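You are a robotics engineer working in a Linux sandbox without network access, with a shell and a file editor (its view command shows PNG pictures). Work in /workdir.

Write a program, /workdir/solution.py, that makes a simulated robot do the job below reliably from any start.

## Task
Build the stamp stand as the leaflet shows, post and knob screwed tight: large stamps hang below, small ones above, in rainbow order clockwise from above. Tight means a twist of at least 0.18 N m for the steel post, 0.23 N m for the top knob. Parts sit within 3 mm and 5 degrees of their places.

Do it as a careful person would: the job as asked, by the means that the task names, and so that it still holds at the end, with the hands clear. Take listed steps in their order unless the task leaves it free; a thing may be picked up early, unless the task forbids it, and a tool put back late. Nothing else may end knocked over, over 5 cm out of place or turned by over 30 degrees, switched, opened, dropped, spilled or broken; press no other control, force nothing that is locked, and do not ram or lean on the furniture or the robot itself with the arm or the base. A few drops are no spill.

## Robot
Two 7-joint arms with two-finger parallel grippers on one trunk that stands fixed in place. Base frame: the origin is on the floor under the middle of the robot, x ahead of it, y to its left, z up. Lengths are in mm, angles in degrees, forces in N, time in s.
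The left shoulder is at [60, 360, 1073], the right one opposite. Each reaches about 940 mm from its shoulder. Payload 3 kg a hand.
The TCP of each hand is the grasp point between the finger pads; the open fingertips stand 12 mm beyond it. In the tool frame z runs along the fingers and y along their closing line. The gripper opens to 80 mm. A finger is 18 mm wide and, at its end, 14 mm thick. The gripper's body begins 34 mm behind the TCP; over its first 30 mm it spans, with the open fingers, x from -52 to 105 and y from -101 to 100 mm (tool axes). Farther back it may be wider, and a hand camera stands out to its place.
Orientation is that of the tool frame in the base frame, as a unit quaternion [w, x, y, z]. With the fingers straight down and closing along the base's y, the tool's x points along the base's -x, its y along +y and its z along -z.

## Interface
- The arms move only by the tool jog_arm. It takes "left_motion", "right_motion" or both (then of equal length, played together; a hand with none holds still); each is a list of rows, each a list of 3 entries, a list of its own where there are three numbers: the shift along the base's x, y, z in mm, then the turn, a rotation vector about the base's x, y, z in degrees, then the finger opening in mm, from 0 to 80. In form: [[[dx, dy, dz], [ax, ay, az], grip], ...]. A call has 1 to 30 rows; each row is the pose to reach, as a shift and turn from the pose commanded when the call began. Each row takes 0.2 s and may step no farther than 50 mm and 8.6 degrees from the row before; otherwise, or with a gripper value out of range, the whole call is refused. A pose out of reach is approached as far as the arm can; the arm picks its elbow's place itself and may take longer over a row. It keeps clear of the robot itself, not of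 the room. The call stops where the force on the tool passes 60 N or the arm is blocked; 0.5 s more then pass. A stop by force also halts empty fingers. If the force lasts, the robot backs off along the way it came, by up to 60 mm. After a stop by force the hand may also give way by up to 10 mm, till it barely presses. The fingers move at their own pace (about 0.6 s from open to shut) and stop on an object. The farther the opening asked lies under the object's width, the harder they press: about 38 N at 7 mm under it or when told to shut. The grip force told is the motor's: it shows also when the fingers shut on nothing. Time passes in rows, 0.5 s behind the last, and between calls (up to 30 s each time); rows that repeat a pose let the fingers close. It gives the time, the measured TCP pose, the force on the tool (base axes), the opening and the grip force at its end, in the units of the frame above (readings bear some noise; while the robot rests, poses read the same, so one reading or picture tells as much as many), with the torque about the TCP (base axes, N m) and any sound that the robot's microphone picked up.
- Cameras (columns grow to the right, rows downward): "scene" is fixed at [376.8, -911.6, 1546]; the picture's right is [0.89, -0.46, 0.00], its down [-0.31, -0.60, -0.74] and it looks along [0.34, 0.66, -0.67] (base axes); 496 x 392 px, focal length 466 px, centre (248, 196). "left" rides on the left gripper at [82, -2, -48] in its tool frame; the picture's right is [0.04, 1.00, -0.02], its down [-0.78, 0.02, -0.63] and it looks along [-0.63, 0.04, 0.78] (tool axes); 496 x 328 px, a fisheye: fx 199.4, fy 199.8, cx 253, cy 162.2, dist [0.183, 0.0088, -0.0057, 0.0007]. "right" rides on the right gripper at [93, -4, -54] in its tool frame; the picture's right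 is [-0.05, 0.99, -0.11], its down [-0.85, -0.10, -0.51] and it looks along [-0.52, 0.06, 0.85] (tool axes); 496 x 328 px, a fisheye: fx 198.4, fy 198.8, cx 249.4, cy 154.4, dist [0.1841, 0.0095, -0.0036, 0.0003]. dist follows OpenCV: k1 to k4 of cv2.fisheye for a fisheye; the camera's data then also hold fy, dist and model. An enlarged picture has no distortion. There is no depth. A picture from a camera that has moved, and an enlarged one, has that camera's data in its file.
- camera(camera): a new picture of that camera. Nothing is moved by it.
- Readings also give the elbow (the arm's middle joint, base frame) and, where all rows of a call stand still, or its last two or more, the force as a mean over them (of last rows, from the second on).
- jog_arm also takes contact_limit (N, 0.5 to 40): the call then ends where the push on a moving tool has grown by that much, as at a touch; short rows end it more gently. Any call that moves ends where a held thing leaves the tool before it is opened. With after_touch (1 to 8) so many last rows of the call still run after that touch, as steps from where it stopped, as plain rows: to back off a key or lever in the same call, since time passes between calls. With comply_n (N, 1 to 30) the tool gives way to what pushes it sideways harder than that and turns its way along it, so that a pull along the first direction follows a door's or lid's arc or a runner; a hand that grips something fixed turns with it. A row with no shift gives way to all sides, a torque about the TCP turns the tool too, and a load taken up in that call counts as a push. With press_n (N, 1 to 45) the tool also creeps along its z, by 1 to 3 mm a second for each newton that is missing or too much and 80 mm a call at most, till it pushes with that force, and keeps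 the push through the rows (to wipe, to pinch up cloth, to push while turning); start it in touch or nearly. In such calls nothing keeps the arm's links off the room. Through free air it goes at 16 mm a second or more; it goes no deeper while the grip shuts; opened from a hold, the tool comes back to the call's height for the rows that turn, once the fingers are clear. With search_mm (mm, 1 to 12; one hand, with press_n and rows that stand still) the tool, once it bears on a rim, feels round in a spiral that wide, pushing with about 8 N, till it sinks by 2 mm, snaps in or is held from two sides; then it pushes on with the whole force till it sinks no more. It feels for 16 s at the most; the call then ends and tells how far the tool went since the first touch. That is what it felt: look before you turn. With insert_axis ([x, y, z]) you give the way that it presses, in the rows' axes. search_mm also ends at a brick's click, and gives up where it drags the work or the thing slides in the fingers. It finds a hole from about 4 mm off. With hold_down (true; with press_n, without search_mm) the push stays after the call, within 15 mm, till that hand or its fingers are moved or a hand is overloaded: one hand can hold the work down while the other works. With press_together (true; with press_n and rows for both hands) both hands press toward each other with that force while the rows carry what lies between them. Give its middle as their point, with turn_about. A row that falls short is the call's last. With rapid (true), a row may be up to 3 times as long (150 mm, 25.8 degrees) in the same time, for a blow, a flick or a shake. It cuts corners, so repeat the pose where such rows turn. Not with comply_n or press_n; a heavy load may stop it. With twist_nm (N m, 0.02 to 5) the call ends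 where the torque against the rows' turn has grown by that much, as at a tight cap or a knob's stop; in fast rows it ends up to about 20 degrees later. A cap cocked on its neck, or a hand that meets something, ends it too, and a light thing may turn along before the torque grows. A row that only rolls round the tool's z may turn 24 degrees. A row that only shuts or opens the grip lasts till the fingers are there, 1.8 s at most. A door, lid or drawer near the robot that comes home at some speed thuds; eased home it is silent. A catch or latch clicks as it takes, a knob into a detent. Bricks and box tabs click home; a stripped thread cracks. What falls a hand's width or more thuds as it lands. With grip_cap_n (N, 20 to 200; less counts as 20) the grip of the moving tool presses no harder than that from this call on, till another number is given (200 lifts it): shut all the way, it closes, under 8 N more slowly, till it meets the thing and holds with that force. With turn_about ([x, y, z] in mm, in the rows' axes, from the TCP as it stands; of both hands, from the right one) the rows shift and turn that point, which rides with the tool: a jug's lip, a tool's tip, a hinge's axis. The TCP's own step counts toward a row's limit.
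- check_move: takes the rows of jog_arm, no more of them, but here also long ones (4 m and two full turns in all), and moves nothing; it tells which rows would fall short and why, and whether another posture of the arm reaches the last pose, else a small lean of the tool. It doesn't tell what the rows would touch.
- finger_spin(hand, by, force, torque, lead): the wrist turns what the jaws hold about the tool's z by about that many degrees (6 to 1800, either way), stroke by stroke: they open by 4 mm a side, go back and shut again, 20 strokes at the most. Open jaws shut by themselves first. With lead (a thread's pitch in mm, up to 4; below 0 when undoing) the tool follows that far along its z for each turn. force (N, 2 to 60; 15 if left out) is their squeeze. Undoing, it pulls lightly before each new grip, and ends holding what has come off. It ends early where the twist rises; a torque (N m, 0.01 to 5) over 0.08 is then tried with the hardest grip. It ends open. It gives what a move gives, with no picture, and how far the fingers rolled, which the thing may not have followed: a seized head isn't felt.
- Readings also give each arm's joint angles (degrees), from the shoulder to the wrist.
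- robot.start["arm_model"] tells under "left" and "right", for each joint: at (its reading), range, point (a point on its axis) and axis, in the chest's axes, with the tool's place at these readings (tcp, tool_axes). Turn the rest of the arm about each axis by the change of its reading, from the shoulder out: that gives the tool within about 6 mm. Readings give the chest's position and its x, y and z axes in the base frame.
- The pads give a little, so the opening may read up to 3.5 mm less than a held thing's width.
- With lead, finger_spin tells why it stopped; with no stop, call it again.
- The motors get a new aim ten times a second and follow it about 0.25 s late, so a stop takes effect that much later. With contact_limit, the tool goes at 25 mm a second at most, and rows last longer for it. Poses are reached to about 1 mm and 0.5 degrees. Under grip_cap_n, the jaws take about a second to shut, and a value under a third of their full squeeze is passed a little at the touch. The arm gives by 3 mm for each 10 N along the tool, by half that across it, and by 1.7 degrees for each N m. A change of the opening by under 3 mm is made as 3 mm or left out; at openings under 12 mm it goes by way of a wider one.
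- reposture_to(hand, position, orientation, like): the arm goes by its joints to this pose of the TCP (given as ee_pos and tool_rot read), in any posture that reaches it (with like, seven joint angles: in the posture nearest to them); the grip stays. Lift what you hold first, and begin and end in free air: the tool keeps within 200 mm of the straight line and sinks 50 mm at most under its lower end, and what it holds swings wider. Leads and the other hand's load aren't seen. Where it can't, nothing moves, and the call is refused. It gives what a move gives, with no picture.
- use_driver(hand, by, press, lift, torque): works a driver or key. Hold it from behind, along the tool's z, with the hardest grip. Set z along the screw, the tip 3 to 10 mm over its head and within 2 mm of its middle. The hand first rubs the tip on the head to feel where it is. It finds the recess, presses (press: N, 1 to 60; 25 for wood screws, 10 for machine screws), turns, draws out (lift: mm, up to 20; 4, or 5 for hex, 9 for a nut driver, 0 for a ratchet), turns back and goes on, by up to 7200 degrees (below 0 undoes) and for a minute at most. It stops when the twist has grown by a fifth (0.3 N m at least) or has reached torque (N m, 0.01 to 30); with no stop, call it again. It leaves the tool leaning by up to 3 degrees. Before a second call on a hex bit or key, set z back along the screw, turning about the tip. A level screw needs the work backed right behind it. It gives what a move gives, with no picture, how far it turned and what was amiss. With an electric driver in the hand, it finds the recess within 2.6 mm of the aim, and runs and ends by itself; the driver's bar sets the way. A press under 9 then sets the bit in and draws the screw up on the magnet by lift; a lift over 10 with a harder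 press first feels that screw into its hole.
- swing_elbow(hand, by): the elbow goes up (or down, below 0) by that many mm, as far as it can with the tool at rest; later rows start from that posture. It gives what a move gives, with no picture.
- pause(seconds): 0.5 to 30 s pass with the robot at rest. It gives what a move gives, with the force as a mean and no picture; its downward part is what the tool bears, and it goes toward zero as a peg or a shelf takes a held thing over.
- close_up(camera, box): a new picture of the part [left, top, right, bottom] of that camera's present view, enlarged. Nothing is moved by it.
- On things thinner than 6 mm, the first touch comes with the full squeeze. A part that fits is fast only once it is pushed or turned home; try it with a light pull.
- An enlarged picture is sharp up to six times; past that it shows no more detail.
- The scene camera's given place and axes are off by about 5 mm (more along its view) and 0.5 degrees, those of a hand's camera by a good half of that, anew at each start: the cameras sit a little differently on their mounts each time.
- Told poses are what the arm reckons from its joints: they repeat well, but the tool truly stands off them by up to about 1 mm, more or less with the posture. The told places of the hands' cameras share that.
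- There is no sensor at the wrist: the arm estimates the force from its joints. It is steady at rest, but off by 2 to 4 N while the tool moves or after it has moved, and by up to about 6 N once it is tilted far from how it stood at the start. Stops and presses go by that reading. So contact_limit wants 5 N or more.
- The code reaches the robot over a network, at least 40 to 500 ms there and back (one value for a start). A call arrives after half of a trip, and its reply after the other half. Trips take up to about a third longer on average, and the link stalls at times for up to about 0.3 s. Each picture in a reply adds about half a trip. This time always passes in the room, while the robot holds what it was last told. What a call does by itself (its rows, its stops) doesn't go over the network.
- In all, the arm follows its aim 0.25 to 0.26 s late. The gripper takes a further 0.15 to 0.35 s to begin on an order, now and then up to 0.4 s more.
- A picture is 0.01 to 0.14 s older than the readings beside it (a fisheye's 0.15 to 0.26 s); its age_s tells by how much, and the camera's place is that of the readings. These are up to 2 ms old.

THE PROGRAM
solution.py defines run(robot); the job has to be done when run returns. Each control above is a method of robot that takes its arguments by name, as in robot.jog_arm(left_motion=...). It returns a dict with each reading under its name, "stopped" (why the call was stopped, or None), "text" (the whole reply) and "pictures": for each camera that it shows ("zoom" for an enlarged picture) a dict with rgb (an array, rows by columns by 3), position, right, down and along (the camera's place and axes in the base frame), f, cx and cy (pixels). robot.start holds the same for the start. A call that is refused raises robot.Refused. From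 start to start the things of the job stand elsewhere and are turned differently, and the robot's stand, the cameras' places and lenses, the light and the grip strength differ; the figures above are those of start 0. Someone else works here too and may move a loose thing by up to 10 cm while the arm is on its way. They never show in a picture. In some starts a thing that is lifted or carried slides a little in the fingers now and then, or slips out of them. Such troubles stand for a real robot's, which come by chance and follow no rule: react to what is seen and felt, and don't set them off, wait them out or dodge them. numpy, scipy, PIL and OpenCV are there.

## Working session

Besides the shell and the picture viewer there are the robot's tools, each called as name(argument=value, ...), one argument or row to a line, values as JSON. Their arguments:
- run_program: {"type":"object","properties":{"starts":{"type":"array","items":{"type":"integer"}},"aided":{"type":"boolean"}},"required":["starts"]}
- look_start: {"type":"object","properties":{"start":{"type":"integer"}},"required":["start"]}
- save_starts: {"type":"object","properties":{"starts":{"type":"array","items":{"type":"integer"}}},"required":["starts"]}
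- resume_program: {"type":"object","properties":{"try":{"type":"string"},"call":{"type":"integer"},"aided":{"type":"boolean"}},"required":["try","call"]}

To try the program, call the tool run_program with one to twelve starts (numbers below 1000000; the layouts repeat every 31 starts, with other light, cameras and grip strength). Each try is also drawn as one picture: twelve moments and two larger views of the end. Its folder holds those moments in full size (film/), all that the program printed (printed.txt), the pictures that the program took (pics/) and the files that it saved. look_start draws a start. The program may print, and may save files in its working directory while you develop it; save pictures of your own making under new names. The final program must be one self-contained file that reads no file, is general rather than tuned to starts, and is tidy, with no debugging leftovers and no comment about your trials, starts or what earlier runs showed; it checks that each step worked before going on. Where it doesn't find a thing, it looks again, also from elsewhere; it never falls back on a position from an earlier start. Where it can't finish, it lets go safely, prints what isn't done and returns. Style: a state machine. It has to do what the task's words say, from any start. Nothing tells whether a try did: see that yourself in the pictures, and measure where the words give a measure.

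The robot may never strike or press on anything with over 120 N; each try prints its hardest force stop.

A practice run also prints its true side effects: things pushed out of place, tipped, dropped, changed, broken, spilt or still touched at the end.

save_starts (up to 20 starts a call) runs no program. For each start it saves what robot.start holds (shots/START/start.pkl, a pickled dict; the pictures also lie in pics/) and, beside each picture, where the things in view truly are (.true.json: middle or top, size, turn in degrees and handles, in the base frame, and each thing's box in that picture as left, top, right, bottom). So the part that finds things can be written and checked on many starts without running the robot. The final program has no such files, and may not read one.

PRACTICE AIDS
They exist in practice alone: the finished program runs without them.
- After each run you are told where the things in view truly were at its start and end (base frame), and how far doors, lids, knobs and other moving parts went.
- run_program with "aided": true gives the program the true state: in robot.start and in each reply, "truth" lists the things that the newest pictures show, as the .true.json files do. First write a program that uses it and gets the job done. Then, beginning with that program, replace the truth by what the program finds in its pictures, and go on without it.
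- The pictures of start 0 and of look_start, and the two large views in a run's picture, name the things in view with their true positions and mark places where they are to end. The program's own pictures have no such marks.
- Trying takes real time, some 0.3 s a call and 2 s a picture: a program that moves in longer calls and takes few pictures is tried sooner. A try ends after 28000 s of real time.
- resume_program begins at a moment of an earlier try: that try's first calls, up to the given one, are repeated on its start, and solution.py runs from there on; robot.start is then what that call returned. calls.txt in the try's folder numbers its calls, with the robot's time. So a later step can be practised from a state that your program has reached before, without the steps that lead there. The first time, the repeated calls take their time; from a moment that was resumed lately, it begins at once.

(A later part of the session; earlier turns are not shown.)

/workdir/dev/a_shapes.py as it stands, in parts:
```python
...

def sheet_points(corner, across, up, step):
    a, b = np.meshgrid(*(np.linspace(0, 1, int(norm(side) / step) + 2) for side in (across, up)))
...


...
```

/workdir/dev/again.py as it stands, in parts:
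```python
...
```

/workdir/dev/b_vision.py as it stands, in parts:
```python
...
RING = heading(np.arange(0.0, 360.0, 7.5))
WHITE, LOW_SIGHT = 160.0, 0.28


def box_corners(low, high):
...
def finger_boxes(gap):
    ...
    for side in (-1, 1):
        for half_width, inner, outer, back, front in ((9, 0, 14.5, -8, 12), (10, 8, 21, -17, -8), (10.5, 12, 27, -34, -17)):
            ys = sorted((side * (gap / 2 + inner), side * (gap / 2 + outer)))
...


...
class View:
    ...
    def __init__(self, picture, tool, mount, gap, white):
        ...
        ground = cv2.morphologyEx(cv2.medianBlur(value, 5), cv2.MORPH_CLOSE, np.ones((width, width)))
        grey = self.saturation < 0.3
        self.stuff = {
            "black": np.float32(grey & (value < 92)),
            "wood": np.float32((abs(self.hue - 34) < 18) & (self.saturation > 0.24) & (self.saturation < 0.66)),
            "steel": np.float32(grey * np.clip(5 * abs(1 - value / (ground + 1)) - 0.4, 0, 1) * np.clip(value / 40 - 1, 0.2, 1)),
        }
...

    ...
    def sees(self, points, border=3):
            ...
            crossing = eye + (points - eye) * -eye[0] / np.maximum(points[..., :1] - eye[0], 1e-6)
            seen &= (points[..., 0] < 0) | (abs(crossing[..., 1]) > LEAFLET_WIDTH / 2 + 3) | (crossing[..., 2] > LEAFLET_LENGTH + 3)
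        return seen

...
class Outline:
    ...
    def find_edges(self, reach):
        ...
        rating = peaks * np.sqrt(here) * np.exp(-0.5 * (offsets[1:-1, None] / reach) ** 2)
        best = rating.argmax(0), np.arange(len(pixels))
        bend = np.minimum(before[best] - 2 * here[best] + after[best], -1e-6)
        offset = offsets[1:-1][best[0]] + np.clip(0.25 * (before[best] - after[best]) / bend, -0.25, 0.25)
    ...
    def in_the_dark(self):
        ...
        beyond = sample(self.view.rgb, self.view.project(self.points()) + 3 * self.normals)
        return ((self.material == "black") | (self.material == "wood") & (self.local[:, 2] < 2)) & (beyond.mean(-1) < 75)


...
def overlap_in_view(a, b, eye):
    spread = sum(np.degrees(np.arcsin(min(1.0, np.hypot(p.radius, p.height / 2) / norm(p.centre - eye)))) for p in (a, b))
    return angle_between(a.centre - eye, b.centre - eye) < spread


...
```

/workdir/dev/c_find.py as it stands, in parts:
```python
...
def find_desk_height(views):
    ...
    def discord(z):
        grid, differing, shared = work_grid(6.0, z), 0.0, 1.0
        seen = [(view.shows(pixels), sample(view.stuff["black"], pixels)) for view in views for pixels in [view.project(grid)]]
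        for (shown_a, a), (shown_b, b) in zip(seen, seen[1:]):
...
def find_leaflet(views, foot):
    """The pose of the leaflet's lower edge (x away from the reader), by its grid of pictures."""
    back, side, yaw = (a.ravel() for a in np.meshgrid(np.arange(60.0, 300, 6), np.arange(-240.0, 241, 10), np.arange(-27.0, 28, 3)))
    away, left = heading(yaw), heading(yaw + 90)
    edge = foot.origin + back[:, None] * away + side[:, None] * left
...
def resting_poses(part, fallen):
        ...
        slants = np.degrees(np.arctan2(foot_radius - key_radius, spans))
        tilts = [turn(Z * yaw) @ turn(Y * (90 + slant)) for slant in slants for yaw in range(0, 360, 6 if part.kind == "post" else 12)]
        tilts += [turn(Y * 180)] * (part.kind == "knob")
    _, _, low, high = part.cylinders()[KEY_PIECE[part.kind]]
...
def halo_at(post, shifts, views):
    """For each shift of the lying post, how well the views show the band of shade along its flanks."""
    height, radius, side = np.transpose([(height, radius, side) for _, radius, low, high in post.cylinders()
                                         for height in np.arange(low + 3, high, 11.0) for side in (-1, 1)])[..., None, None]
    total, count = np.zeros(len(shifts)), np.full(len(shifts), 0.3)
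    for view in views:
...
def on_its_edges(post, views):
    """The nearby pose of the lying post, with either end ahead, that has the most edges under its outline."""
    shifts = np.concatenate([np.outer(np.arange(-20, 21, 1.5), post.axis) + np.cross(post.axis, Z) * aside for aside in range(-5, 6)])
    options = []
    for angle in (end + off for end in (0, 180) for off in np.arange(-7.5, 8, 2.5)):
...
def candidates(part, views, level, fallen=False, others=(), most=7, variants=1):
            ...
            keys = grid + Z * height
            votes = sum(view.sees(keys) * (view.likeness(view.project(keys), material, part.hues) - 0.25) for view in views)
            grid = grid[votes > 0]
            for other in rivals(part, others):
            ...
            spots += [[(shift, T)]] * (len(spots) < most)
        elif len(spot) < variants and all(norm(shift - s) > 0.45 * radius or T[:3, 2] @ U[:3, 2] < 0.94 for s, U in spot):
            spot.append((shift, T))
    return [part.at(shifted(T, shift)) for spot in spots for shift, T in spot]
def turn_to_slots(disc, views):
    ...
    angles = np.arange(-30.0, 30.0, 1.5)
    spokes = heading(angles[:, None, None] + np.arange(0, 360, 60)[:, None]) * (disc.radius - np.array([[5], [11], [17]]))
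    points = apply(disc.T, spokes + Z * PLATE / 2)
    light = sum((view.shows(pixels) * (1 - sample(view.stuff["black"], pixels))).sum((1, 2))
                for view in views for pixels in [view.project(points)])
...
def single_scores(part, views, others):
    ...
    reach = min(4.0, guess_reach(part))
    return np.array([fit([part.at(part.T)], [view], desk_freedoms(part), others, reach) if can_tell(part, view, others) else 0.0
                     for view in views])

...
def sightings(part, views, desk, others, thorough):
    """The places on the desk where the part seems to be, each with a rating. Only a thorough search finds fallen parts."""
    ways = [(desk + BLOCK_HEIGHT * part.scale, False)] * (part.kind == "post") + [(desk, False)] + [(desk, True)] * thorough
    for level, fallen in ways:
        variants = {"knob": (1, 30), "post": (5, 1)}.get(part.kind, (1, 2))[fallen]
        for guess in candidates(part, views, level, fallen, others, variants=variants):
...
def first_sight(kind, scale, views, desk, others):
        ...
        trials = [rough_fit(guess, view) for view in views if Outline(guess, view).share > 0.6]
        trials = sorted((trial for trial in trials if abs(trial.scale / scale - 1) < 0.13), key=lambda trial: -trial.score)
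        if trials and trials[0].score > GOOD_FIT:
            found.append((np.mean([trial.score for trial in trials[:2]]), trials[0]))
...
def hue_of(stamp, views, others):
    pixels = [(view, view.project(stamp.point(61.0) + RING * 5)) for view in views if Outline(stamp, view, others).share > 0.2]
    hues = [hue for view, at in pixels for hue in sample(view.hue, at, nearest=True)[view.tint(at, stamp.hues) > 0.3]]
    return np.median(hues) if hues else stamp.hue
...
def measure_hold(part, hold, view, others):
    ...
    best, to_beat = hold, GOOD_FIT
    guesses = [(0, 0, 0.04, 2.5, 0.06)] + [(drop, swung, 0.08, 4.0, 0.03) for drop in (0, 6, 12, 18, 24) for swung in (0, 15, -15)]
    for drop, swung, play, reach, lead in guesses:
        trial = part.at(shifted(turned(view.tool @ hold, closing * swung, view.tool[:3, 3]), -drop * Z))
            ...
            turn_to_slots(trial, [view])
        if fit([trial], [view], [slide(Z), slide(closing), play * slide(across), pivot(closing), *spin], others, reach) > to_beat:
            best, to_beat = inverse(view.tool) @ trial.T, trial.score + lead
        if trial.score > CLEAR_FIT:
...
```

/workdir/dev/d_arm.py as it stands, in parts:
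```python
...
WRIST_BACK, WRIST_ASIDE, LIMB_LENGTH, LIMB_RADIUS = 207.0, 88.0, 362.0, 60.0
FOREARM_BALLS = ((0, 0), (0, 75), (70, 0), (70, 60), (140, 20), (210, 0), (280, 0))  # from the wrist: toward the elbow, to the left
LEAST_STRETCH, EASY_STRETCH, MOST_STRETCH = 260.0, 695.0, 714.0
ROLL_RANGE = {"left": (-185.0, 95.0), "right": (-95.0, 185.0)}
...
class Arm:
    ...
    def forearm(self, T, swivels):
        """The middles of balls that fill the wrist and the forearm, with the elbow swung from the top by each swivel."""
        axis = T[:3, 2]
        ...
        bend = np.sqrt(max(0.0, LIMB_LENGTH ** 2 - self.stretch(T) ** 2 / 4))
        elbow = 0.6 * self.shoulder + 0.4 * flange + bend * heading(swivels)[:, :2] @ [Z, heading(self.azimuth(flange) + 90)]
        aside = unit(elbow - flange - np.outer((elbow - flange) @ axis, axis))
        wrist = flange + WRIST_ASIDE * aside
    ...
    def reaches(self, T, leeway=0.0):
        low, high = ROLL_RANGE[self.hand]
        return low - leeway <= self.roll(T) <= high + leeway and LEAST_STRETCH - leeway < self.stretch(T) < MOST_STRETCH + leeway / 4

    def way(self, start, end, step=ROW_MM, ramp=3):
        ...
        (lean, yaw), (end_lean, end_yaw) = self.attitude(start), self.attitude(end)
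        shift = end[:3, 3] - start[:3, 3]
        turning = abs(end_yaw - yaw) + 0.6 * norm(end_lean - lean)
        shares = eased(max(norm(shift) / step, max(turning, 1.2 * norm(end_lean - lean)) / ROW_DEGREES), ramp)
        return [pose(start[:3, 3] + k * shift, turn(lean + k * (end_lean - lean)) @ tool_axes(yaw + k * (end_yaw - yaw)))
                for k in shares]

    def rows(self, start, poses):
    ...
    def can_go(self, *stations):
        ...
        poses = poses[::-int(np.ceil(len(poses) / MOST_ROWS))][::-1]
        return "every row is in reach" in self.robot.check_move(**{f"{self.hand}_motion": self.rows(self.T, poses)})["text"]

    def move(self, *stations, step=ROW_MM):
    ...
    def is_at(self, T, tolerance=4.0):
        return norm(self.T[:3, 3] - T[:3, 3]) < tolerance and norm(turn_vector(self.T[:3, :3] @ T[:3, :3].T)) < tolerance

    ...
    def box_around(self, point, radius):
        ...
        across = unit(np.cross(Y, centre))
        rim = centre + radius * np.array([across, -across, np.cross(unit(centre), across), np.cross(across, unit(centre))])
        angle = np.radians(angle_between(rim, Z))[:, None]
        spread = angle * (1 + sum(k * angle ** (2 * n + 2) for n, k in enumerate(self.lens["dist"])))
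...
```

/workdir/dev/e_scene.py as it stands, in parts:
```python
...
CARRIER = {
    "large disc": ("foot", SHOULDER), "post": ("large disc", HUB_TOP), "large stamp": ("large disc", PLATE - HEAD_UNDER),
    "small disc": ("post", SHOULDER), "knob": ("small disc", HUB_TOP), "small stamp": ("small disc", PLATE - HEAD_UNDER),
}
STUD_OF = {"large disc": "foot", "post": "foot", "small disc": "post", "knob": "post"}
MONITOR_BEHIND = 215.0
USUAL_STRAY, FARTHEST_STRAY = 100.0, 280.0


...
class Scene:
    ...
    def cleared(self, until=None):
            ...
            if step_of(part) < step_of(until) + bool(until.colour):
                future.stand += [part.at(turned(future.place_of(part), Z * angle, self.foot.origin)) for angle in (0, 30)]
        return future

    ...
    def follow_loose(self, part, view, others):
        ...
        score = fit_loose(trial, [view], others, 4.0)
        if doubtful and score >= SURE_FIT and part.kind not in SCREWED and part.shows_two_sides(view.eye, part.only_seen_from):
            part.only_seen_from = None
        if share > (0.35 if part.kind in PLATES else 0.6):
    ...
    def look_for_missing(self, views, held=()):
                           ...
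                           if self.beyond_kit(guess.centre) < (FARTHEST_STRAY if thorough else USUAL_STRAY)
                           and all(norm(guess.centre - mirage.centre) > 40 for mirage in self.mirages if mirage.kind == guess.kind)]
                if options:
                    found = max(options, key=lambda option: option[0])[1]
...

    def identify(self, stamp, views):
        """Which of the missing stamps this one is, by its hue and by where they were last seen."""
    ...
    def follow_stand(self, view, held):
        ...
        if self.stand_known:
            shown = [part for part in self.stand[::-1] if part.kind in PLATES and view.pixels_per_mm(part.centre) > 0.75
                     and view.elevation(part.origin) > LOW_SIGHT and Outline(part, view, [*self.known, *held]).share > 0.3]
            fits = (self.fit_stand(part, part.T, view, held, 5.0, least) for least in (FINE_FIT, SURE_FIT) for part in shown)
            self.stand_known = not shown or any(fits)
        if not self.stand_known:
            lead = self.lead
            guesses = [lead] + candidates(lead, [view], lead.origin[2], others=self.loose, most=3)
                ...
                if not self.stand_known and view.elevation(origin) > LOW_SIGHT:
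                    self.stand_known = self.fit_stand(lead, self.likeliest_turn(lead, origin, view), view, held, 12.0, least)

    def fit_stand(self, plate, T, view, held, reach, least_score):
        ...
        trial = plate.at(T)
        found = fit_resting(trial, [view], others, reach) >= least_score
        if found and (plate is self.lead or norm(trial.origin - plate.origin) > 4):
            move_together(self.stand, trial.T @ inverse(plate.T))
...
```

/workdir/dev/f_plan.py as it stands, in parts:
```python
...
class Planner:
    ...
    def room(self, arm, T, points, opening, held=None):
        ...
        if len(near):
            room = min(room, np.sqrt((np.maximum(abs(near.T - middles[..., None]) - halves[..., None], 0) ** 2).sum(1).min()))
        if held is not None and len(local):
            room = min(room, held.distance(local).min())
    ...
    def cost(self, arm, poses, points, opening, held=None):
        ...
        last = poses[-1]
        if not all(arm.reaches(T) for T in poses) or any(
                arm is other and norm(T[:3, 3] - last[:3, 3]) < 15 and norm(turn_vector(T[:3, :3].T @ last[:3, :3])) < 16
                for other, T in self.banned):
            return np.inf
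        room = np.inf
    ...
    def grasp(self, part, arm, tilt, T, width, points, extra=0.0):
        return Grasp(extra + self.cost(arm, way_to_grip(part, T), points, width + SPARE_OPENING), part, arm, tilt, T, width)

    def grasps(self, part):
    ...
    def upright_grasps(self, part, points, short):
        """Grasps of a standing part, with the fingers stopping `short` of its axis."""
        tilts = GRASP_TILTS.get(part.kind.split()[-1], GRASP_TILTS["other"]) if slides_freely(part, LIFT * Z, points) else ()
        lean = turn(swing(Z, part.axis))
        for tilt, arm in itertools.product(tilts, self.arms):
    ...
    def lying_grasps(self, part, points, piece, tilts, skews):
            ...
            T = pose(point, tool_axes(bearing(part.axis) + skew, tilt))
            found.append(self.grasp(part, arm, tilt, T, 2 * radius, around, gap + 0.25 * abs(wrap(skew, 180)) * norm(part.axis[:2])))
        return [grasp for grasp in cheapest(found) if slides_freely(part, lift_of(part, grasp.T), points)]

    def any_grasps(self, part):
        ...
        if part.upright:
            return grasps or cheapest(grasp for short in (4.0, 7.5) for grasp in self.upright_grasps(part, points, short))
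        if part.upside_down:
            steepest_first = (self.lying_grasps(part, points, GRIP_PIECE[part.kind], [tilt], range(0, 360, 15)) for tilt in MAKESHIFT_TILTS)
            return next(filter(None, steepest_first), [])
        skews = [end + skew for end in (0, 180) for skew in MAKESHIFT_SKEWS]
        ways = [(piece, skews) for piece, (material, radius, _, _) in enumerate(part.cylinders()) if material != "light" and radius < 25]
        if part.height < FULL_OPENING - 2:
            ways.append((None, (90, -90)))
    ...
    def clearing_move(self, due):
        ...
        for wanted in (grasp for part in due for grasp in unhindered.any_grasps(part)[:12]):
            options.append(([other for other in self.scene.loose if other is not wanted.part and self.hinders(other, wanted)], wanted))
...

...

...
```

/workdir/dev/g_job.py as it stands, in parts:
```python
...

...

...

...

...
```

```bash
cd /workdir/dev && cat > p.py <<'E'
from ed import *
B,C,D,E,F,G='b_vision.py','c_find.py','d_arm.py','e_scene.py','f_plan.py','g_job.py'
sub(B,'''WHITE, LOW_SIGHT = 160.0, 0.28
''','''WHITE, LOW_SIGHT = 160.0, 0.28
FINGER_PIECES = ((9, 0, 14.5, -8, 12), (10, 8, 21, -17, -8), (10.5, 12, 27, -34, -17))
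''')
sub(B,'front in ((9, 0, 14.5, -8, 12), (10, 8, 21, -17, -8), (10.5, 12, 27, -34, -17)):','front in FINGER_PIECES:')
sub(B,'''        grey = self.saturation < 0.3
''','''        grey, contrast = self.saturation < 0.3, abs(1 - value / (ground + 1))
''')
sub(B,'np.clip(5 * abs(1 - value / (ground + 1)) - 0.4','np.clip(5 * contrast - 0.4')
sub(B,'''            seen &= (points[..., 0] < 0) | (abs(crossing[..., 1]) > LEAFLET_WIDTH / 2 + 3) | (crossing[..., 2] > LEAFLET_LENGTH + 3)
''','''            past_its_edge = (abs(crossing[..., 1]) > LEAFLET_WIDTH / 2 + 3) | (crossing[..., 2] > LEAFLET_LENGTH + 3)
            seen &= (points[..., 0] < 0) | past_its_edge
''')
sub(B,'''        return ((self.material == "black") | (self.material == "wood") & (self.local[:, 2] < 2)) & (beyond.mean(-1) < 75)
''','''        rubber = (self.material == "wood") & (self.local[:, 2] < 2)
        return ((self.material == "black") | rubber) & (beyond.mean(-1) < 75)
''')
sub(B,'''    spread = sum(np.degrees(np.arcsin(min(1.0, np.hypot(p.radius, p.height / 2) / norm(p.centre - eye)))) for p in (a, b))
    return angle_between(a.centre - eye, b.centre - eye) < spread
''','''    spread = sum(np.arcsin(min(1.0, np.hypot(p.radius, p.height / 2) / norm(p.centre - eye))) for p in (a, b))
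    return angle_between(a.centre - eye, b.centre - eye) < np.degrees(spread)
''')
sub(C,'pixels)) for view in views for pixels in [view.project(grid)]]','pixels))\n                for view in views for pixels in [view.project(grid)]]')
sub(C,'''    back, side, yaw = (a.ravel() for a in np.meshgrid(np.arange(60.0, 300, 6), np.arange(-240.0, 241, 10), np.arange(-27.0, 28, 3)))
''','''    grids = np.meshgrid(np.arange(60.0, 300, 6), np.arange(-240.0, 241, 10), np.arange(-27.0, 28, 3))
    back, side, yaw = (grid.ravel() for grid in grids)
''')
sub(C,'''        tilts = [turn(Z * yaw) @ turn(Y * (90 + slant)) for slant in slants for yaw in range(0, 360, 6 if part.kind == "post" else 12)]
''','''        yaws = range(0, 360, 6 if part.kind == "post" else 12)
        tilts = [turn(Z * yaw) @ turn(Y * (90 + slant)) for slant in slants for yaw in yaws]
''')
sub(C,'''    height, radius, side = np.transpose([(height, radius, side) for _, radius, low, high in post.cylinders()
                                         for height in np.arange(low + 3, high, 11.0) for side in (-1, 1)])[..., None, None]
''','''    marks = [(height, radius, side) for _, radius, low, high in post.cylinders()
             for height in np.arange(low + 3, high, 11.0) for side in (-1, 1)]
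    height, radius, side = np.transpose(marks)[..., None, None]
''')
sub(C,'* aside for aside in range(-5, 6)])','* aside\n                             for aside in range(-5, 6)])')
sub(C,'part.hues) - 0.25) for view in views)','part.hues) - 0.25)\n                        for view in views)')
sub(C,'< 0.94 for s, U in spot):','< 0.94\n                                          for s, U in spot):')
sub(C,'''    spokes = heading(angles[:, None, None] + np.arange(0, 360, 60)[:, None]) * (disc.radius - np.array([[5], [11], [17]]))
    points = apply(disc.T, spokes + Z * PLATE / 2)
''','''    spokes = heading(angles[:, None, None] + np.arange(0, 360, 60)[:, None])
    points = apply(disc.T, spokes * (disc.radius - np.array([[5], [11], [17]])) + Z * PLATE / 2)
''')
sub(C,'''others, reach) if can_tell(part, view, others) else 0.0
                     for view in views])''','''others, reach)
                     if can_tell(part, view, others) else 0.0 for view in views])''')
sub(C,'''    """The places on the desk where the part seems to be, each with a rating. Only a thorough search finds fallen parts."""
    ways = [(desk + BLOCK_HEIGHT * part.scale, False)] * (part.kind == "post") + [(desk, False)] + [(desk, True)] * thorough
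    for level, fallen in ways:
''','''    """The places where the part seems to be, each with a rating. Only a thorough search finds fallen parts."""
    on_block = [(desk + BLOCK_HEIGHT * part.scale, False)] * (part.kind == "post")
    for level, fallen in on_block + [(desk, False)] + [(desk, True)] * thorough:
''')
sub(C,'''        trials = sorted((trial for trial in trials if abs(trial.scale / scale - 1) < 0.13), key=lambda trial: -trial.score)
''','''        trials = [trial for trial in trials if abs(trial.scale / scale - 1) < 0.13]
        trials.sort(key=lambda trial: -trial.score)
''')
sub(C,'RING * 5)) for view in views if','RING * 5))\n              for view in views if')
sub(C,'''    guesses = [(0, 0, 0.04, 2.5, 0.06)] + [(drop,''','''    guesses = [(0, 0, 0.04, 2.5, 0.06)]
    guesses += [(drop,''')
sub(C,'''        if fit([trial], [view], [slide(Z), slide(closing), play * slide(across), pivot(closing), *spin], others, reach) > to_beat:
''','''        freedoms = [slide(Z), slide(closing), play * slide(across), pivot(closing), *spin]
        if fit([trial], [view], freedoms, others, reach) > to_beat:
''')
sub(D,'''FOREARM_BALLS = ((0, 0), (0, 75), (70, 0), (70, 60), (140, 20), (210, 0), (280, 0))  # from the wrist: toward the elbow, to the left
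''','''# Counted from the wrist: toward the elbow, and to the left.
FOREARM_BALLS = ((0, 0), (0, 75), (70, 0), (70, 60), (140, 20), (210, 0), (280, 0))
''')
sub(D,'"""The middles of balls that fill the wrist and the forearm, with the elbow swung from the top by each swivel."""','"""The middles of balls that fill wrist and forearm, with the elbow swung from the top by each swivel."""')
sub(D,'''        elbow = 0.6 * self.shoulder + 0.4 * flange + bend * heading(swivels)[:, :2] @ [Z, heading(self.azimuth(flange) + 90)]
''','''        outward = heading(swivels)[:, :2] @ [Z, heading(self.azimuth(flange) + 90)]
        elbow = 0.6 * self.shoulder + 0.4 * flange + bend * outward
''')
sub(D,'''        return low - leeway <= self.roll(T) <= high + leeway and LEAST_STRETCH - leeway < self.stretch(T) < MOST_STRETCH + leeway / 4
''','''        return (low - leeway <= self.roll(T) <= high + leeway
                and LEAST_STRETCH - leeway < self.stretch(T) < MOST_STRETCH + leeway / 4)
''')
sub(D,'''        shift = end[:3, 3] - start[:3, 3]
        turning = abs(end_yaw - yaw) + 0.6 * norm(end_lean - lean)
        shares = eased(max(norm(shift) / step, max(turning, 1.2 * norm(end_lean - lean)) / ROW_DEGREES), ramp)
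        return [pose(start[:3, 3] + k * shift, turn(lean + k * (end_lean - lean)) @ tool_axes(yaw + k * (end_yaw - yaw)))
                for k in shares]
''','''        shift, tilt, roll = end[:3, 3] - start[:3, 3], end_lean - lean, end_yaw - yaw
        turning = max(abs(roll) + 0.6 * norm(tilt), 1.2 * norm(tilt))
        shares = eased(max(norm(shift) / step, turning / ROW_DEGREES), ramp)
        return [pose(start[:3, 3] + k * shift, turn(lean + k * tilt) @ tool_axes(yaw + k * roll)) for k in shares]
''')
sub(D,'''        return "every row is in reach" in self.robot.check_move(**{f"{self.hand}_motion": self.rows(self.T, poses)})["text"]
''','''        reply = self.robot.check_move(**{f"{self.hand}_motion": self.rows(self.T, poses)})
        return "every row is in reach" in reply["text"]
''')
sub('a_shapes.py','''def sheet_points(''','''def alike(A, B, most_shift, most_angle):
    """Whether two poses differ by less than this shift and this angle."""
    return norm(A[:3, 3] - B[:3, 3]) < most_shift and norm(turn_vector(A[:3, :3].T @ B[:3, :3])) < most_angle


def sheet_points(''')
sub(D,'return norm(self.T[:3, 3] - T[:3, 3]) < tolerance and norm(turn_vector(self.T[:3, :3] @ T[:3, :3].T)) < tolerance','return alike(self.T, T, tolerance, tolerance)')
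sub(D,'''        rim = centre + radius * np.array([across, -across, np.cross(unit(centre), across), np.cross(across, unit(centre))])
''','''        down = np.cross(unit(centre), across)
        rim = centre + radius * np.array([across, -across, down, -down])
''')
sub(E,'''    "large disc": ("foot", SHOULDER), "post": ("large disc", HUB_TOP), "large stamp": ("large disc", PLATE - HEAD_UNDER),
    "small disc": ("post", SHOULDER), "knob": ("small disc", HUB_TOP), "small stamp": ("small disc", PLATE - HEAD_UNDER),
''','''    "large disc": ("foot", SHOULDER),
    "post": ("large disc", HUB_TOP),
    "large stamp": ("large disc", PLATE - HEAD_UNDER),
    "small disc": ("post", SHOULDER),
    "knob": ("small disc", HUB_TOP),
    "small stamp": ("small disc", PLATE - HEAD_UNDER),
''')
sub(E,'''                future.stand += [part.at(turned(future.place_of(part), Z * angle, self.foot.origin)) for angle in (0, 30)]
''','''                place = future.place_of(part)
                future.stand += [part.at(turned(place, Z * angle, self.foot.origin)) for angle in (0, 30)]
''')
sub(E,'''        if doubtful and score >= SURE_FIT and part.kind not in SCREWED and part.shows_two_sides(view.eye, part.only_seen_from):
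''','''        from_new_side = doubtful and part.shows_two_sides(view.eye, part.only_seen_from)
        if from_new_side and score >= SURE_FIT and part.kind not in SCREWED:
''')
sub(E,'''                           and all(norm(guess.centre - mirage.centre) > 40 for mirage in self.mirages if mirage.kind == guess.kind)]
''','''                           and not self.is_mirage(guess)]
''')
sub(E,'''    def identify(''','''    def is_mirage(self, part):
        return any(mirage.kind == part.kind and norm(part.centre - mirage.centre) < 40 for mirage in self.mirages)

    def identify(''')
sub(E,'''            shown = [part for part in self.stand[::-1] if part.kind in PLATES and view.pixels_per_mm(part.centre) > 0.75
                     and view.elevation(part.origin) > LOW_SIGHT and Outline(part, view, [*self.known, *held]).share > 0.3]
            fits = (self.fit_stand(part, part.T, view, held, 5.0, least) for least in (FINE_FIT, SURE_FIT) for part in shown)
''','''            shown = [part for part in self.stand[::-1] if part.kind in PLATES
                     and view.pixels_per_mm(part.centre) > 0.75 and view.elevation(part.origin) > LOW_SIGHT
                     and Outline(part, view, [*self.known, *held]).share > 0.3]
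            fits = (self.fit_stand(part, part.T, view, held, 5.0, least)
                    for least in (FINE_FIT, SURE_FIT) for part in shown)
''')
sub(E,'''                    self.stand_known = self.fit_stand(lead, self.likeliest_turn(lead, origin, view), view, held, 12.0, least)
''','''                    T = self.likeliest_turn(lead, origin, view)
                    self.stand_known = self.fit_stand(lead, T, view, held, 12.0, least)
''')
sub(F,'''            room = min(room, np.sqrt((np.maximum(abs(near.T - middles[..., None]) - halves[..., None], 0) ** 2).sum(1).min()))
''','''            outside = np.maximum(abs(near.T - middles[..., None]) - halves[..., None], 0)
            room = min(room, np.sqrt((outside ** 2).sum(1).min()))
''')
sub(F,'''        if not all(arm.reaches(T) for T in poses) or any(
                arm is other and norm(T[:3, 3] - last[:3, 3]) < 15 and norm(turn_vector(T[:3, :3].T @ last[:3, :3])) < 16
                for other, T in self.banned):
''','''        if (not all(arm.reaches(T) for T in poses)
                or any(arm is other and alike(T, last, 15, 16) for other, T in self.banned)):
''')
sub(F,'''        return Grasp(extra + self.cost(arm, way_to_grip(part, T), points, width + SPARE_OPENING), part, arm, tilt, T, width)
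''','''        cost = self.cost(arm, way_to_grip(part, T), points, width + SPARE_OPENING)
        return Grasp(cost + extra, part, arm, tilt, T, width)
''')
sub(F,'''        tilts = GRASP_TILTS.get(part.kind.split()[-1], GRASP_TILTS["other"]) if slides_freely(part, LIFT * Z, points) else ()
''','''        if not slides_freely(part, LIFT * Z, points):
            return
        tilts = GRASP_TILTS.get(part.kind.split()[-1], GRASP_TILTS["other"])
''')
sub(F,'''            found.append(self.grasp(part, arm, tilt, T, 2 * radius, around, gap + 0.25 * abs(wrap(skew, 180)) * norm(part.axis[:2])))
''','''            extra = gap + 0.25 * abs(wrap(skew, 180)) * norm(part.axis[:2])
            found.append(self.grasp(part, arm, tilt, T, 2 * radius, around, extra))
''')
sub(F,'(4.0, 7.5) for grasp in self.upright','(4.0, 7.5)\n                                      for grasp in self.upright')
sub(F,'range(0, 360, 15)) for tilt in','range(0, 360, 15))\n                              for tilt in')
sub(F,'enumerate(part.cylinders()) if material','enumerate(part.cylinders())\n                if material')
sub(F,'''            options.append(([other for other in self.scene.loose if other is not wanted.part and self.hinders(other, wanted)], wanted))
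''','''            others = [other for other in self.scene.loose if other is not wanted.part and self.hinders(other, wanted)]
            options.append((others, wanted))
''')
sub(F,'"""A shift of the whole stand over free desk, after which one of the parts can be got at; None if there is none."""','"""A shift of the stand over free desk, after which one of the parts can be got at; None if there is none."""')
sub(F,'for part in scene.stand) and later.clearing_move','for part in scene.stand)\n                    and later.clearing_move')
sub(F,'< SURE_ROOM for T in way_to_grip','< SURE_ROOM\n                   for T in way_to_grip')
sub(F,'''                if len(tried) < 60 and norm(spot - arm.shoulder) < 950 and all(norm(spot - other) > 30 for other in tried):
''','''                if len(tried) < 60 and norm(spot - arm.shoulder) < 950 and all(norm(spot - old) > 30 for old in tried):
''')
sub(F,'''on_desk=True)
                    yield from ((place, spin) for cost, spin in options[:None if lean > 45 else 1] if cost''','''on_desk=True)[:None if lean > 45 else 1]
                    yield from ((place, spin) for cost, spin in options if cost''')
sub(G,'"""Takes the working arm to the goal if there is a clear way and it can go on from there. Tells whether it did."""','"""Takes the working arm to the goal if the way is clear and it can go on from there. Tells whether it did."""')
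sub(G,'''            if any(self.go(pose([x, np.clip(arm.T[1, 3], -500, 500), FREE_HEIGHT], arm.T[:3, :3])) for x in (450.0, 560.0)):
''','''            y = np.clip(arm.T[1, 3], -500, 500)
            if any(self.go(pose([x, y, FREE_HEIGHT], arm.T[:3, :3])) for x in (450.0, 560.0)):
''')
sub(G,'''        """Takes a wide view of the desk round a spot. Returns it in a list, which is empty if the hand can't get there."""
        try:
            return [self.go_and_look(np.array([*spot[:2], self.scene.desk]), roll, 240.0 if self.scene.stand_known else 320.0)]
''','''        """Takes a wide view of the desk round a spot. Returns it in a list, empty if the hand can't get there."""
        height = 240.0 if self.scene.stand_known else 320.0
        try:
            return [self.go_and_look(np.array([*spot[:2], self.scene.desk]), roll, height)]
''')
sub(G,'''            T = turned(shifted(T, part.origin - before[part][:3, 3]), swing(before[part][:3, 2], part.axis), part.origin)
''','''            earlier = part.at(before[part])
            T = turned(shifted(T, part.origin - earlier.origin), swing(earlier.axis, part.axis), part.origin)
''')
sub(G,'"""Notes that the part now rides with the hand. Unless the opening says otherwise, the fingers have squared it."""','"""Notes that the part rides with the hand. Unless the opening says otherwise, the fingers have squared it."""')
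sub(G,'''            return self.planner.way_in(self.part, spot if on_desk else self.scene.place_of(self.part), self.hold, self.spin, on_desk)
''','''            place = spot if on_desk else self.scene.place_of(self.part)
            return self.planner.way_in(self.part, place, self.hold, self.spin, on_desk)
''')
sub(G,'''        change = inverse(planned[0]) @ way[0]
        return way if norm(change[:3, 3]) < 7 and norm(turn_vector(change[:3, :3])) < 5 else None
''','''        return way if alike(planned[0], way[0], 7, 5) else None
''')
sub(G,'* a / 360)) for a in angles]','* a / 360))\n                 for a in angles]')
sub(G,'''        desk, scale = np.mean(list(self.measures.values()), 0) if self.calibrated else (find_desk_height(self.views), 1.0)
''','''        if self.calibrated:
            desk, scale = np.mean(list(self.measures.values()), 0)
        else:
            desk, scale = find_desk_height(self.views), 1.0
''')
sub(G,'''for roll in SEARCH_ROLLS] + [(spot, roll)''','''for roll in SEARCH_ROLLS]
        outlooks += [(spot, roll)''')
sub(G,'''            if not scene.sits_well(self.part, 1.8, most_angle) and self.corrections[correction, self.part] < MOST_CORRECTIONS:
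''','''            tries = self.corrections[correction, self.part]
            if tries < MOST_CORRECTIONS and not scene.sits_well(self.part, 1.8, most_angle):
''')
sub(G,'''            if part.upright and norm(part.origin - scene.foot.origin) < 260 and not planner.is_handy(part) and planner.any_grasps(part):
''','''            by_the_stand = part.upright and norm(part.origin - scene.foot.origin) < 260
            if by_the_stand and not planner.is_handy(part) and planner.any_grasps(part):
''')
sub(G,'''        gently = self.part.kind == "knob" and self.turns_left() < 2.5
        angle, snug = self.stroke(self.roll_left(), 3.0 if gently else 12.0, 6.0, twist_nm=PROOF_TWIST if gently else SNUG_TWIST)
''','''        gently = self.part.kind == "knob" and self.turns_left() < 2.5
        speed, twist = (3.0, PROOF_TWIST) if gently else (12.0, SNUG_TWIST)
        angle, snug = self.stroke(self.roll_left(), speed, 6.0, twist_nm=twist)
''')
sub(G,'''        motion = arm.T @ inverse(start)
        move_together(scene.stand, turned(pose((arm.T - start)[:3, 3] * [1, 1, 0]), Z * bearing(motion[:3, 0]), arm.T[:3, 3]))
''','''        shift, angle = (arm.T - start)[:3, 3] * [1, 1, 0], bearing((arm.T @ inverse(start))[:3, 0])
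        move_together(scene.stand, turned(pose(shift), Z * angle, arm.T[:3, 3]))
''')
sub(G,'"""Finds out anew how the stand is turned, after the hand has twisted it, from a side where a hung stamp shows."""','"""Finds out how the stand is turned after the hand has twisted it, from a side where a hung stamp shows."""')
E
PYTHONPATH=. python3 p.py; ./mk final; python3 lint.py; python3 wrap.py; sed -n 140,256p a_shapes.py
```

```text
unused def __str__
undefined set()
2508 lines; [(100, 226), (120, 0), (130, 0), (140, 0)]
    "post": [("steel", cylinder(12.3, 0.0, 17.6)),
             ("steel", cylinder(8.9, 17.6, 61.5)),
             ("steel", cylinder(12.3, 61.5, SHOULDER)),
             STUD],
    "knob": [("light", cylinder(10.0, 0.0, KNOB_UNDER)),
             ("black", [(KNOB_RADIUS, KNOB_UNDER), (KNOB_RADIUS, 27.0), (14.8, KNOB_TOP)])],
    "large disc": disc_pieces(84.0),
    "small disc": disc_pieces(70.0),
    "large stamp": stamp_pieces(18.0),
    "small stamp": stamp_pieces(12.0),
}
SCREWED, PLATES = ("post", "knob"), ("foot", "large disc", "small disc")
KEY_PIECE = {"foot": 0, "post": 2, "knob": 1, "large disc": 0, "small disc": 0, "large stamp": 2, "small stamp": 2}
GRIP_PIECE = {**KEY_PIECE, "foot": 1, "large disc": 1, "small disc": 1}


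def disc_outline(radius):
    """Points on the rim and in the six slots of a disc, with the outward normal at each."""
    seat = radius - SEAT_DEPTH
    lip = np.array([np.sqrt(radius ** 2 - MOUTH_HALF ** 2), MOUTH_HALF, 0])
    throat = np.array([radius - MOUTH_DEPTH, SLOT_HALF, 0])
    half = [(seat * X + SLOT_HALF * heading(a), -heading(a)) for a in (165.0, 135.0, 105.0)]
    half += [(x * X + SLOT_HALF * Y, -Y) for x in np.linspace(seat + 2, throat[0] - 1.5, 4)]
    half += [((lip + throat) / 2, unit(np.cross(lip - throat, Z)))]
    half += [(radius * heading(a), heading(a)) for a in np.linspace(bearing(lip) + 2, 28.5, 7)]
    half = np.array(half)
    slot = np.concatenate([half, half * [1, -1, 1]])
    whole = np.concatenate([slot @ turn(Z * 60 * k).T for k in range(6)])
    return whole[:, 0], whole[:, 1]


class Part:
    """One part of the kit, with the pose that it is believed to have.

    `score` tells how well its last fit went. `only_seen_from` is where the camera was, as long as
    the part has been seen from one side only; `missed_from` is where it was when it last missed it.
    """

    def __init__(self, kind, T, scale, colour=None):
        self.kind, self.T, self.scale, self.colour = kind, T, scale, colour
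        self.hues, self.hue = HUE_FAMILY.get(colour), USUAL_HUE.get(colour)
        self.score, self.only_seen_from, self.missed_from = 0.0, None, None

    def __str__(self):
        return self.kind.replace(" ", f" {self.colour} ") if self.colour else self.kind

    def at(self, T):
        twin = copy.copy(self)
        twin.T = T
        return twin

    @property
    def origin(self):
        return self.T[:3, 3]

    @property
    def axis(self):
        return self.T[:3, 2]

    @property
    def yaw(self):
        return bearing(self.T[:3, 0])

    @property
    def radius(self):
        return self.scale * max(r for _, profile in SHAPES[self.kind] for r, _ in profile)

    @property
    def height(self):
        return self.scale * SHAPES[self.kind][-1][1][-1][1]

    @property
    def centre(self):
        return self.origin + self.axis * self.height / 2

    def point(self, height):
        """The point on the axis at a height given in the kit's proportions."""
        return self.origin + self.axis * height * self.scale

    def cylinders(self):
        """The pieces as plain cylinders: material, radius, lower end, upper end."""
        pieces = []
        for material, profile in SHAPES[self.kind]:
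            radius = max(r for r, _ in profile)
            heights = [h for r, h in profile if r > 0.5 * radius]
            pieces.append((material, radius * self.scale, heights[0] * self.scale, heights[-1] * self.scale))
        return pieces

    @property
    def grip_width(self):
        return 2 * self.cylinders()[GRIP_PIECE[self.kind]][1]

    @property
    def upright(self):
        return self.axis[2] > 0.9

    @property
    def upside_down(self):
        return self.axis[2] < -0.9

    @property
    def lowest(self):
        """The height of the part's lowest point."""
        up = self.axis[2]
        return self.origin[2] + min(min(low * up, high * up) - radius * np.sqrt(max(0.0, 1 - up * up))
                                    for _, radius, low, high in self.cylinders())

    def shows_two_sides(self, eye, other_eye):
        """Whether the two places see the part from different sides."""
        return angle_between(eye - self.centre, other_eye - self.centre) > 12

    def distance(self, points):
        """The distance of each point from the part, below zero inside it."""
        local = apply(inverse(self.T), points)
        gaps = np.array([(norm(local[..., :2]) - radius, abs(local[..., 2] - (low + high) / 2) - (high - low) / 2)
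                         for _, radius, low, high in self.cylinders()])
        return (np.linalg.norm(np.maximum(gaps, 0), axis=1) + np.minimum(gaps.max(1), 0)).min(0)
```

```bash
cd /workdir/dev && time ./fks 0 16 0.05 | cut -c1-160 | tail -17
```

```text
AttributeError: 'NoneType' object has no attribute 'sees'
13 0 FAIL 10s turn
  File "/workdir/dev/fk.py", line 94, in <module>
  File "g_job", line 40, in run
  File "/workdir/dev/fk.py", line 54, in new
  File "g_job", line 638, in remeasure
  File "e_scene", line 292, in colours_seen
AttributeError: 'NoneType' object has no attribute 'sees'
14 1 FAIL 12s DROP Lpurple, !right hand lost its hold x2, DROP Lgreen, relay Lgreen, turn
  File "/workdir/dev/fk.py", line 94, in <module>
  File "g_job", line 40, in run
  File "/workdir/dev/fk.py", line 54, in new
  File "g_job", line 638, in remeasure
  File "e_scene", line 292, in colours_seen
AttributeError: 'NoneType' object has no attribute 'sees'
15 10 FAIL 10s turn
ok: 0 of 16
real	1m44.428s
user	3m19.604s
sys	0m0.456s
```

```bash
cd /workdir/dev && grep -n "Scene\.\|Job\." fk.py | cut -c1-140; sed -i '0,/^Scene\./s//Scene.colours_seen=lambda *a:1.0\nScene./' fk.py; grep -c colours_seen fk.py; time ./fks 0 16 0.05 | cut -c1-160 | tail -17
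```

```text
39:Job.look=look
41:Scene.find_on_stand=fos; Scene.follow_lower_tier=lambda *a:None
45:Job.close_on=close_on
46:_st=Job.stroke
47:Job.stroke=lambda job,a,*r,**k:(1.0,True) if k and job.turns_left()<0 else _st(job,a,*r,**k)
1
0 12 ok 29s DROP Lpurple, !right hand lost its hold, turn, SHIFT, relay Sred, relay Lpurple
2 0 ok 41s DROP post x3, !left hand lost its hold, relay post x3, !right hand lost its hold x3, turn, DROP Sorange, relay Sorange, !small green stamp can't be g
5 4 ok 28s DROP Lred, !right hand lost its hold x2, SHIFT, relay Sorange, relay Sgreen, relay Lred, turn, DROP Sred
6 5 ok 23s relay Sorange x2, repost, relay knob, turn, DROP Lyellow, !right hand lost its hold x2, relay Spurple, relay Lyellow, DROP Sorange
7 7 ok 24s relay knob, DROP Lgreen, !right hand lost its hold, turn, relay Lgreen
10 2 ok 25s turn x2, DROP Sblue, !right hand lost its hold
14 1 ok 25s DROP Lpurple, !right hand lost its hold x2, DROP Lgreen, relay Lgreen, turn x2, relay Lpurple, relay Syellow
ok: 16 of 16
real	3m33.733s
user	6m29.938s
sys	0m0.419s
```

```bash
cd /workdir && grep -l CRASH runs/*/log.txt | tr '\n' ' '; for f in $(grep -l CRASH runs/*/log.txt); do tail -3 $f | head -1 | cut -c1-150; done | sort | uniq -c; cd dev; sed -n 137,240p b_vision.py; sed -n 262,350p b_vision.py
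```

```text
runs/030_start127/log.txt runs/030_start129/log.txt runs/030_start130/log.txt runs/030_start134/log.txt runs/030_start138/log.txt       5 _pickle.PicklingError: Can't pickle <class '<run_path>.Part'>: import of module '<run_path>' failed
    return np.where((square > 0) & (entry < leave) & (leave > 0), entry, np.inf)


def piece_outline(part, index, view):
    """Points in space along the outline of one piece, and its outward normals in the picture."""
    profile = SHAPES[part.kind][index][1]
    if "disc" in part.kind and index == 0:
        points, normals = disc_outline(profile[0][0])
        eye = apply(inverse(part.T), view.eye) / part.scale
        averted = ((eye - points) * normals).sum(1) < 0
        points = apply(part.T, (points + np.outer(averted == (eye[2] > 0), Z * PLATE)) * part.scale)
        pixels = view.project(points)
        along = view.project(points + np.cross(normals, Z) @ part.T[:3, :3].T) - pixels
        outward = view.project(points + normals @ part.T[:3, :3].T) - pixels
    else:
        cloud = apply(part.T, np.concatenate([RING * r + Z * h for r, h in profile]) * part.scale)
        flat = view.project(cloud)
        hull = cv2.convexHull(flat.astype(np.float32), returnPoints=False)[:, 0]
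        hull = np.append(hull, hull[0])
        sides = np.diff(flat[hull], axis=0)
        run = np.append(0, np.cumsum(norm(sides)))
        count = int(np.clip(run[-1] / 4, 12, 20 + 1.5 * max(r for r, _ in profile) + profile[-1][1] - profile[0][1]))
        marks = (np.arange(count) + 0.5) * run[-1] / count
        points = np.column_stack([np.interp(marks, run, cloud[hull, k]) for k in range(3)])
        along = sides[np.clip(np.searchsorted(run, marks) - 1, 0, len(sides) - 1)]
        outward = view.project(points) - flat.mean(0)
    normals = unit(along[:, ::-1] * [1, -1])
    return points, normals * np.sign((normals * outward).sum(1))[:, None]


class Outline:
    """The visible outline of a part in one view, as points that ride with the part."""

    def __init__(self, part, view, others=()):
        self.part, self.view = part, view
        pieces = [piece_outline(part, index, view) for index in range(len(SHAPES[part.kind]))]
        points, normals = (np.concatenate(columns) for columns in zip(*pieces))
        owner = np.repeat(np.arange(len(pieces)), [len(p) for p, _ in pieces])
        material = np.array([m for m, _ in SHAPES[part.kind]])[owner]
        pixels = view.project(points)
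        depth = view.focal / view.pixels_per_mm(points)
        rays, eye = view.rays(pixels + normals), view.eye

        def unhidden(other):
            local_eye, local_rays, free = apply(inverse(other.T), eye), rays @ other.T[:3, :3], True
            for index, (stuff, *size) in enumerate(other.cylinders()):
                entry = ray_entry(local_eye, local_rays, *size)
                alike = (material == stuff) & (stuff != "paint" or other.colour == part.colour)
                hidden = (entry < depth) | (np.isfinite(entry) & alike)
                free = free & (~hidden | ((owner == index) & (other is part)))
            return free

        own = unhidden(part)
        keep = own & view.sees(points) & (depth > 20)
        for other in others:
            if str(other) != str(part) and keep.any() and overlap_in_view(part, other, eye):
                keep &= unhidden(other)
        self.share = keep.sum() / max(own.sum(), 1)
        self.local = apply(inverse(part.T), points[keep]) / part.scale
        self.normals, self.material, self.owner = normals[keep], material[keep], owner[keep]
        self.edges, self.found = pixels[keep], np.zeros(keep.sum(), bool)

    def points(self):
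        return apply(self.part.T, self.local * self.part.scale)

    def strength(self, pixels):
        """How much each pixel (last axes: outline point, xy) looks like the edge expected there.

        A disc shines when it is seen from low down.
        """
        view, normals = self.view, self.normals
        shine = 60 * ("disc" in self.part.kind and LOW_SIGHT < view.elevation(self.part.origin) < 0.5)
        sideways = normals[:, ::-1] * [1, -1]
        inner, outer = (sum(sample(view.rgb, pixels + side * normals + k * sideways) for k in (-1.2, 0, 1.2)) / 3
                        for side in (-0.9, 0.9))
        step = norm(outer - inner)
        black, paint = self.material == "black", self.material == "paint"
        step[..., black] = ((outer - inner).sum(-1) / np.sqrt(3) * (inner.mean(-1) < 115 + shine))[..., black]
        if paint.any():
            within, beyond = (view.tint(pixels + side * normals, self.part.hues) for side in (-2.5, 2.5))
            step[..., paint] *= ((within > 0.27) & (within > beyond + 0.12))[..., paint]
        return np.maximum(step, 0)

    def find_edges(self, reach):
        """Looks for the picture's edge within `reach` mm of each outline point."""
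        if not len(self.local):
            return
        reach = np.clip(reach * self.view.pixels_per_mm(self.part.centre), 2.0, 30.0)
        offsets = np.arange(-np.ceil(reach) - 0.5, np.ceil(reach) + 0.6, 0.5)
        pixels = self.view.project(self.points())
        strength = self.strength(pixels + offsets[:, None, None] * self.normals)
        before, here, after = strength[:-2], strength[1:-1], strength[2:]
        peaks = (here >= before) & (here > after) & (here > 7)
        rating = peaks * np.sqrt(here) * np.exp(-0.5 * (offsets[1:-1, None] / reach) ** 2)
        best = rating.argmax(0), np.arange(len(pixels))
        bend = np.minimum(before[best] - 2 * here[best] + after[best], -1e-6)
        offset = offsets[1:-1][best[0]] + np.clip(0.25 * (before[best] - after[best]) / bend, -0.25, 0.25)
        self.edges, self.found = pixels + offset[:, None] * self.normals, peaks[best]

    def misses(self, points=None, camera=None):
        """The distances, in pixels, from the outline to the edges that were found."""
        pixels = self.view.project(self.points() if points is None else points, camera)
        return ((pixels - self.edges) * self.normals).sum(1)[self.found]

    return angle_between(a.centre - eye, b.centre - eye) < np.degrees(spread)


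def robust_step(misses, spreads, tolerance, so_far):
    """The change of parameters that best removes the misses; `spreads` weigh against large changes."""
    base = misses(np.zeros(len(spreads)))
    slopes = np.column_stack([(misses(0.01 * e) - base) / 0.01 for e in np.eye(len(spreads))])
    prior, change = np.diag(1 / np.square(spreads)), np.zeros(len(spreads))
    for width in (3 * tolerance, 2 * tolerance, tolerance, tolerance, tolerance):
        weighted = slopes.T / (1 + ((base + slopes @ change) / width) ** 2) ** 2
        change = -np.linalg.solve(weighted @ slopes + prior, weighted @ base + prior @ so_far)
    return change


def slide(direction):
    return np.r_[direction, 0, 0, 0, 0]


def pivot(axis):
    return np.r_[0, 0, 0, axis, 0]


GROW = np.r_[0, 0, 0, 0, 0, 0, 0.01]
ON_DESK = (slide(X), slide(Y))


def fit(parts, views, freedoms=ON_DESK, others=(), reach=4.0):
    """Moves the parts, as one body and in the given ways, onto their edges in the views.

    Returns the share of the visible outline that the pictures bear out, or 0 if little is visible.
    """
    freedoms, total = np.array(freedoms), np.zeros(len(freedoms))
    for span in [r for r in (reach, reach * 0.7, reach * 0.45, reach * 0.25) if r > 1.2] + [1.2, 0.8]:
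        outlines = [Outline(part, view, (*parts, *others)) for part in parts for view in views]
        outlines = [o for o in outlines if len(o.local) > 5]
        if sum(o.share for o in outlines) < 0.2:
            parts[0].score = 0.0
            return 0.0
        for outline in outlines:
            outline.find_edges(span)
        if not len(freedoms):
            break
        centre, base = parts[0].centre, parts[0].origin

        def moved(points, change):
            step = change @ freedoms
            return (base + (points - base) * (1 + step[6]) - centre) @ turn(step[3:6]).T + centre + step[:3]

        tolerance = max(0.6, 0.3 * span * np.mean([o.view.pixels_per_mm(centre) for o in outlines]))
        change = robust_step(lambda c: np.concatenate([o.misses(moved(o.points(), c)) for o in outlines]),
                             np.full(len(freedoms), 5.0), tolerance, total)
        total += change
        step = change @ freedoms
        for part in parts:
            part.T = pose(moved(part.origin, change), turn(step[3:6]) @ part.T[:3, :3])
            part.scale *= 1 + step[6]
    parts[0].score = borne_out(outlines)
    return parts[0].score


def fit_mount(part, views, others):
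    """Fits a camera's place on its hand, together with the part that all the views show."""
    freedoms = np.array([slide(X), slide(Y), slide(Z), pivot(Z) * ("disc" in part.kind), GROW])
    spreads, total = np.r_[[10.0] * 5, [3.0] * 3, [0.3] * 3], np.zeros(11)
    for span in (9.0, 7.0, 5.0, 3.0, 2.0, 1.2, 0.8, 0.8):
        outlines = [Outline(part, view, others) for view in views]
        for outline in outlines:
            outline.find_edges(span)

        def changed(change):
            step = change[:5] @ freedoms
            return (turned(shifted(part.T, step[:3]), step[3:6]), part.scale * (1 + step[6]),
                    turned(shifted(views[0].mount, change[5:8]), change[8:]))

        def misses(change):
            T, scale, mount = changed(change)
            return np.concatenate([o.misses(apply(T, o.local * scale), o.view.tool @ mount) for o in outlines])

        change = robust_step(misses, spreads, max(0.8, 0.6 * span), total)
        total += change
        part.T, part.scale, mount = changed(change)
        for view in views:
            view.mount = mount
    return borne_out(outlines)
```

```bash
cd /workdir/dev && sed -i 's/def alike(/def are_close(/' a_shapes.py && sed -i 's/\balike(/are_close(/' d_arm.py f_plan.py g_job.py && cat > p.py <<'E'
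from ed import *
G='g_job.py'
sub(G,'''        self.robot = robot
''','''        self.robot, self.setbacks = robot, (Trouble, robot.Refused, ValueError, cv2.error)
''')
sub(G,'''    def run(self):
        state''','''    def run(self):
        """Goes from state to state. A failed check, a refused call or a fit that breaks down leads to `recover`."""
        state''')
sub(G,'except (Trouble, self.robot.Refused) as trouble:','except self.setbacks as trouble:')
sub(G,'contextlib.suppress(Trouble, self.robot.Refused)','contextlib.suppress(*self.setbacks)')
sub('z_dev.py',"except (Trouble, job.robot.Refused) as e: log('  TROUBLE', repr(e)); raise","except Exception as e: log('  TROUBLE', repr(e), '' if isinstance(e, Trouble) else 'CRASH' + traceback.format_exc()); raise")
E
PYTHONPATH=. python3 p.py; grep -n "self\.robot" g_job.py; grep -n "job\.robot" *.py | cut -c1-120
```

```text
20:        self.robot, self.setbacks = robot, (Trouble, robot.Refused, ValueError, cv2.error)
again.py:6:    job.robot.width=job.arm.gap
again.py:8:    print(s,'FAIL' if job.undone() else 'ok',', '.join(k+(f' x{n}' if n>1 else '') for k,n in collections.Cou
fk.py:33:    sc,rng=job.scene,job.robot.rng; sc.stand_known=True
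fk.py:45:def close_on(job,part,width): job.robot.width=width; job.arm.grip(0); job.robot.drop=job.robot.rng.random()<PD*
fk.py:52:        r=job.robot; r.state=n
fk.py:97:        print(seed,job.robot.run[9:],'FAIL' if job.undone() else 'ok','%.0fs'%(time.time()-t),', '.join(k+(f' x
p.py:12:sub('z_dev.py',"except (Trouble, job.robot.Refused) as e: log('  TROUBLE', repr(e)); raise","except Exception as
why.py:10:        print(seed,job.robot.state,job.part,arm.hand,'foot',pl.scene.foot.origin[:2].round())
x1.py:6:        job.robot.close_up(camera=h, box=[150., 50., 350., 250.])
x2.py:10:        job.robot.close_up(camera=h, box=[150., 50., 350., 250.])
x3.py:12:        job.robot.close_up(camera=h, box=[150., 50., 350., 250.])
x4.py:6:        job.robot.close_up(camera=h, box=[150., 50., 350., 250.])
z_dev.py:91:        job.robot.camera(camera=job.arm.hand); s = [(n.split()[0][:2], DV.truth[n]['centre'], DV.truth[n]['y
```

```bash
cd /workdir/dev && sed -i 's/self.robot, self.setbacks = robot, (Trouble/self.setbacks = (Trouble/' g_job.py && sed -i 's/job\.robot/job.arm.robot/g' again.py fk.py why.py x?.py z_dev.py && ./mk final && python3 lint.py && ./fks 0 4 0.05 | tail -2; python3 -m py_compile ../solution.py; rm -rf ../__pycache__; md5sum ../solution.py
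```

```text
unused def __str__
undefined set()
2509 lines; [(100, 227), (120, 0), (130, 0), (140, 0)]
2 0 ok 40s DROP post x3, !left hand lost its hold, relay post x3, !right hand lost its hold x3, turn, DROP Sorange, relay Sorange, !small green stamp can't be gripped x5, relay Sgreen
ok: 4 of 4
46c46cf798f521a36359222aca3ad3ab  ../solution.py
```

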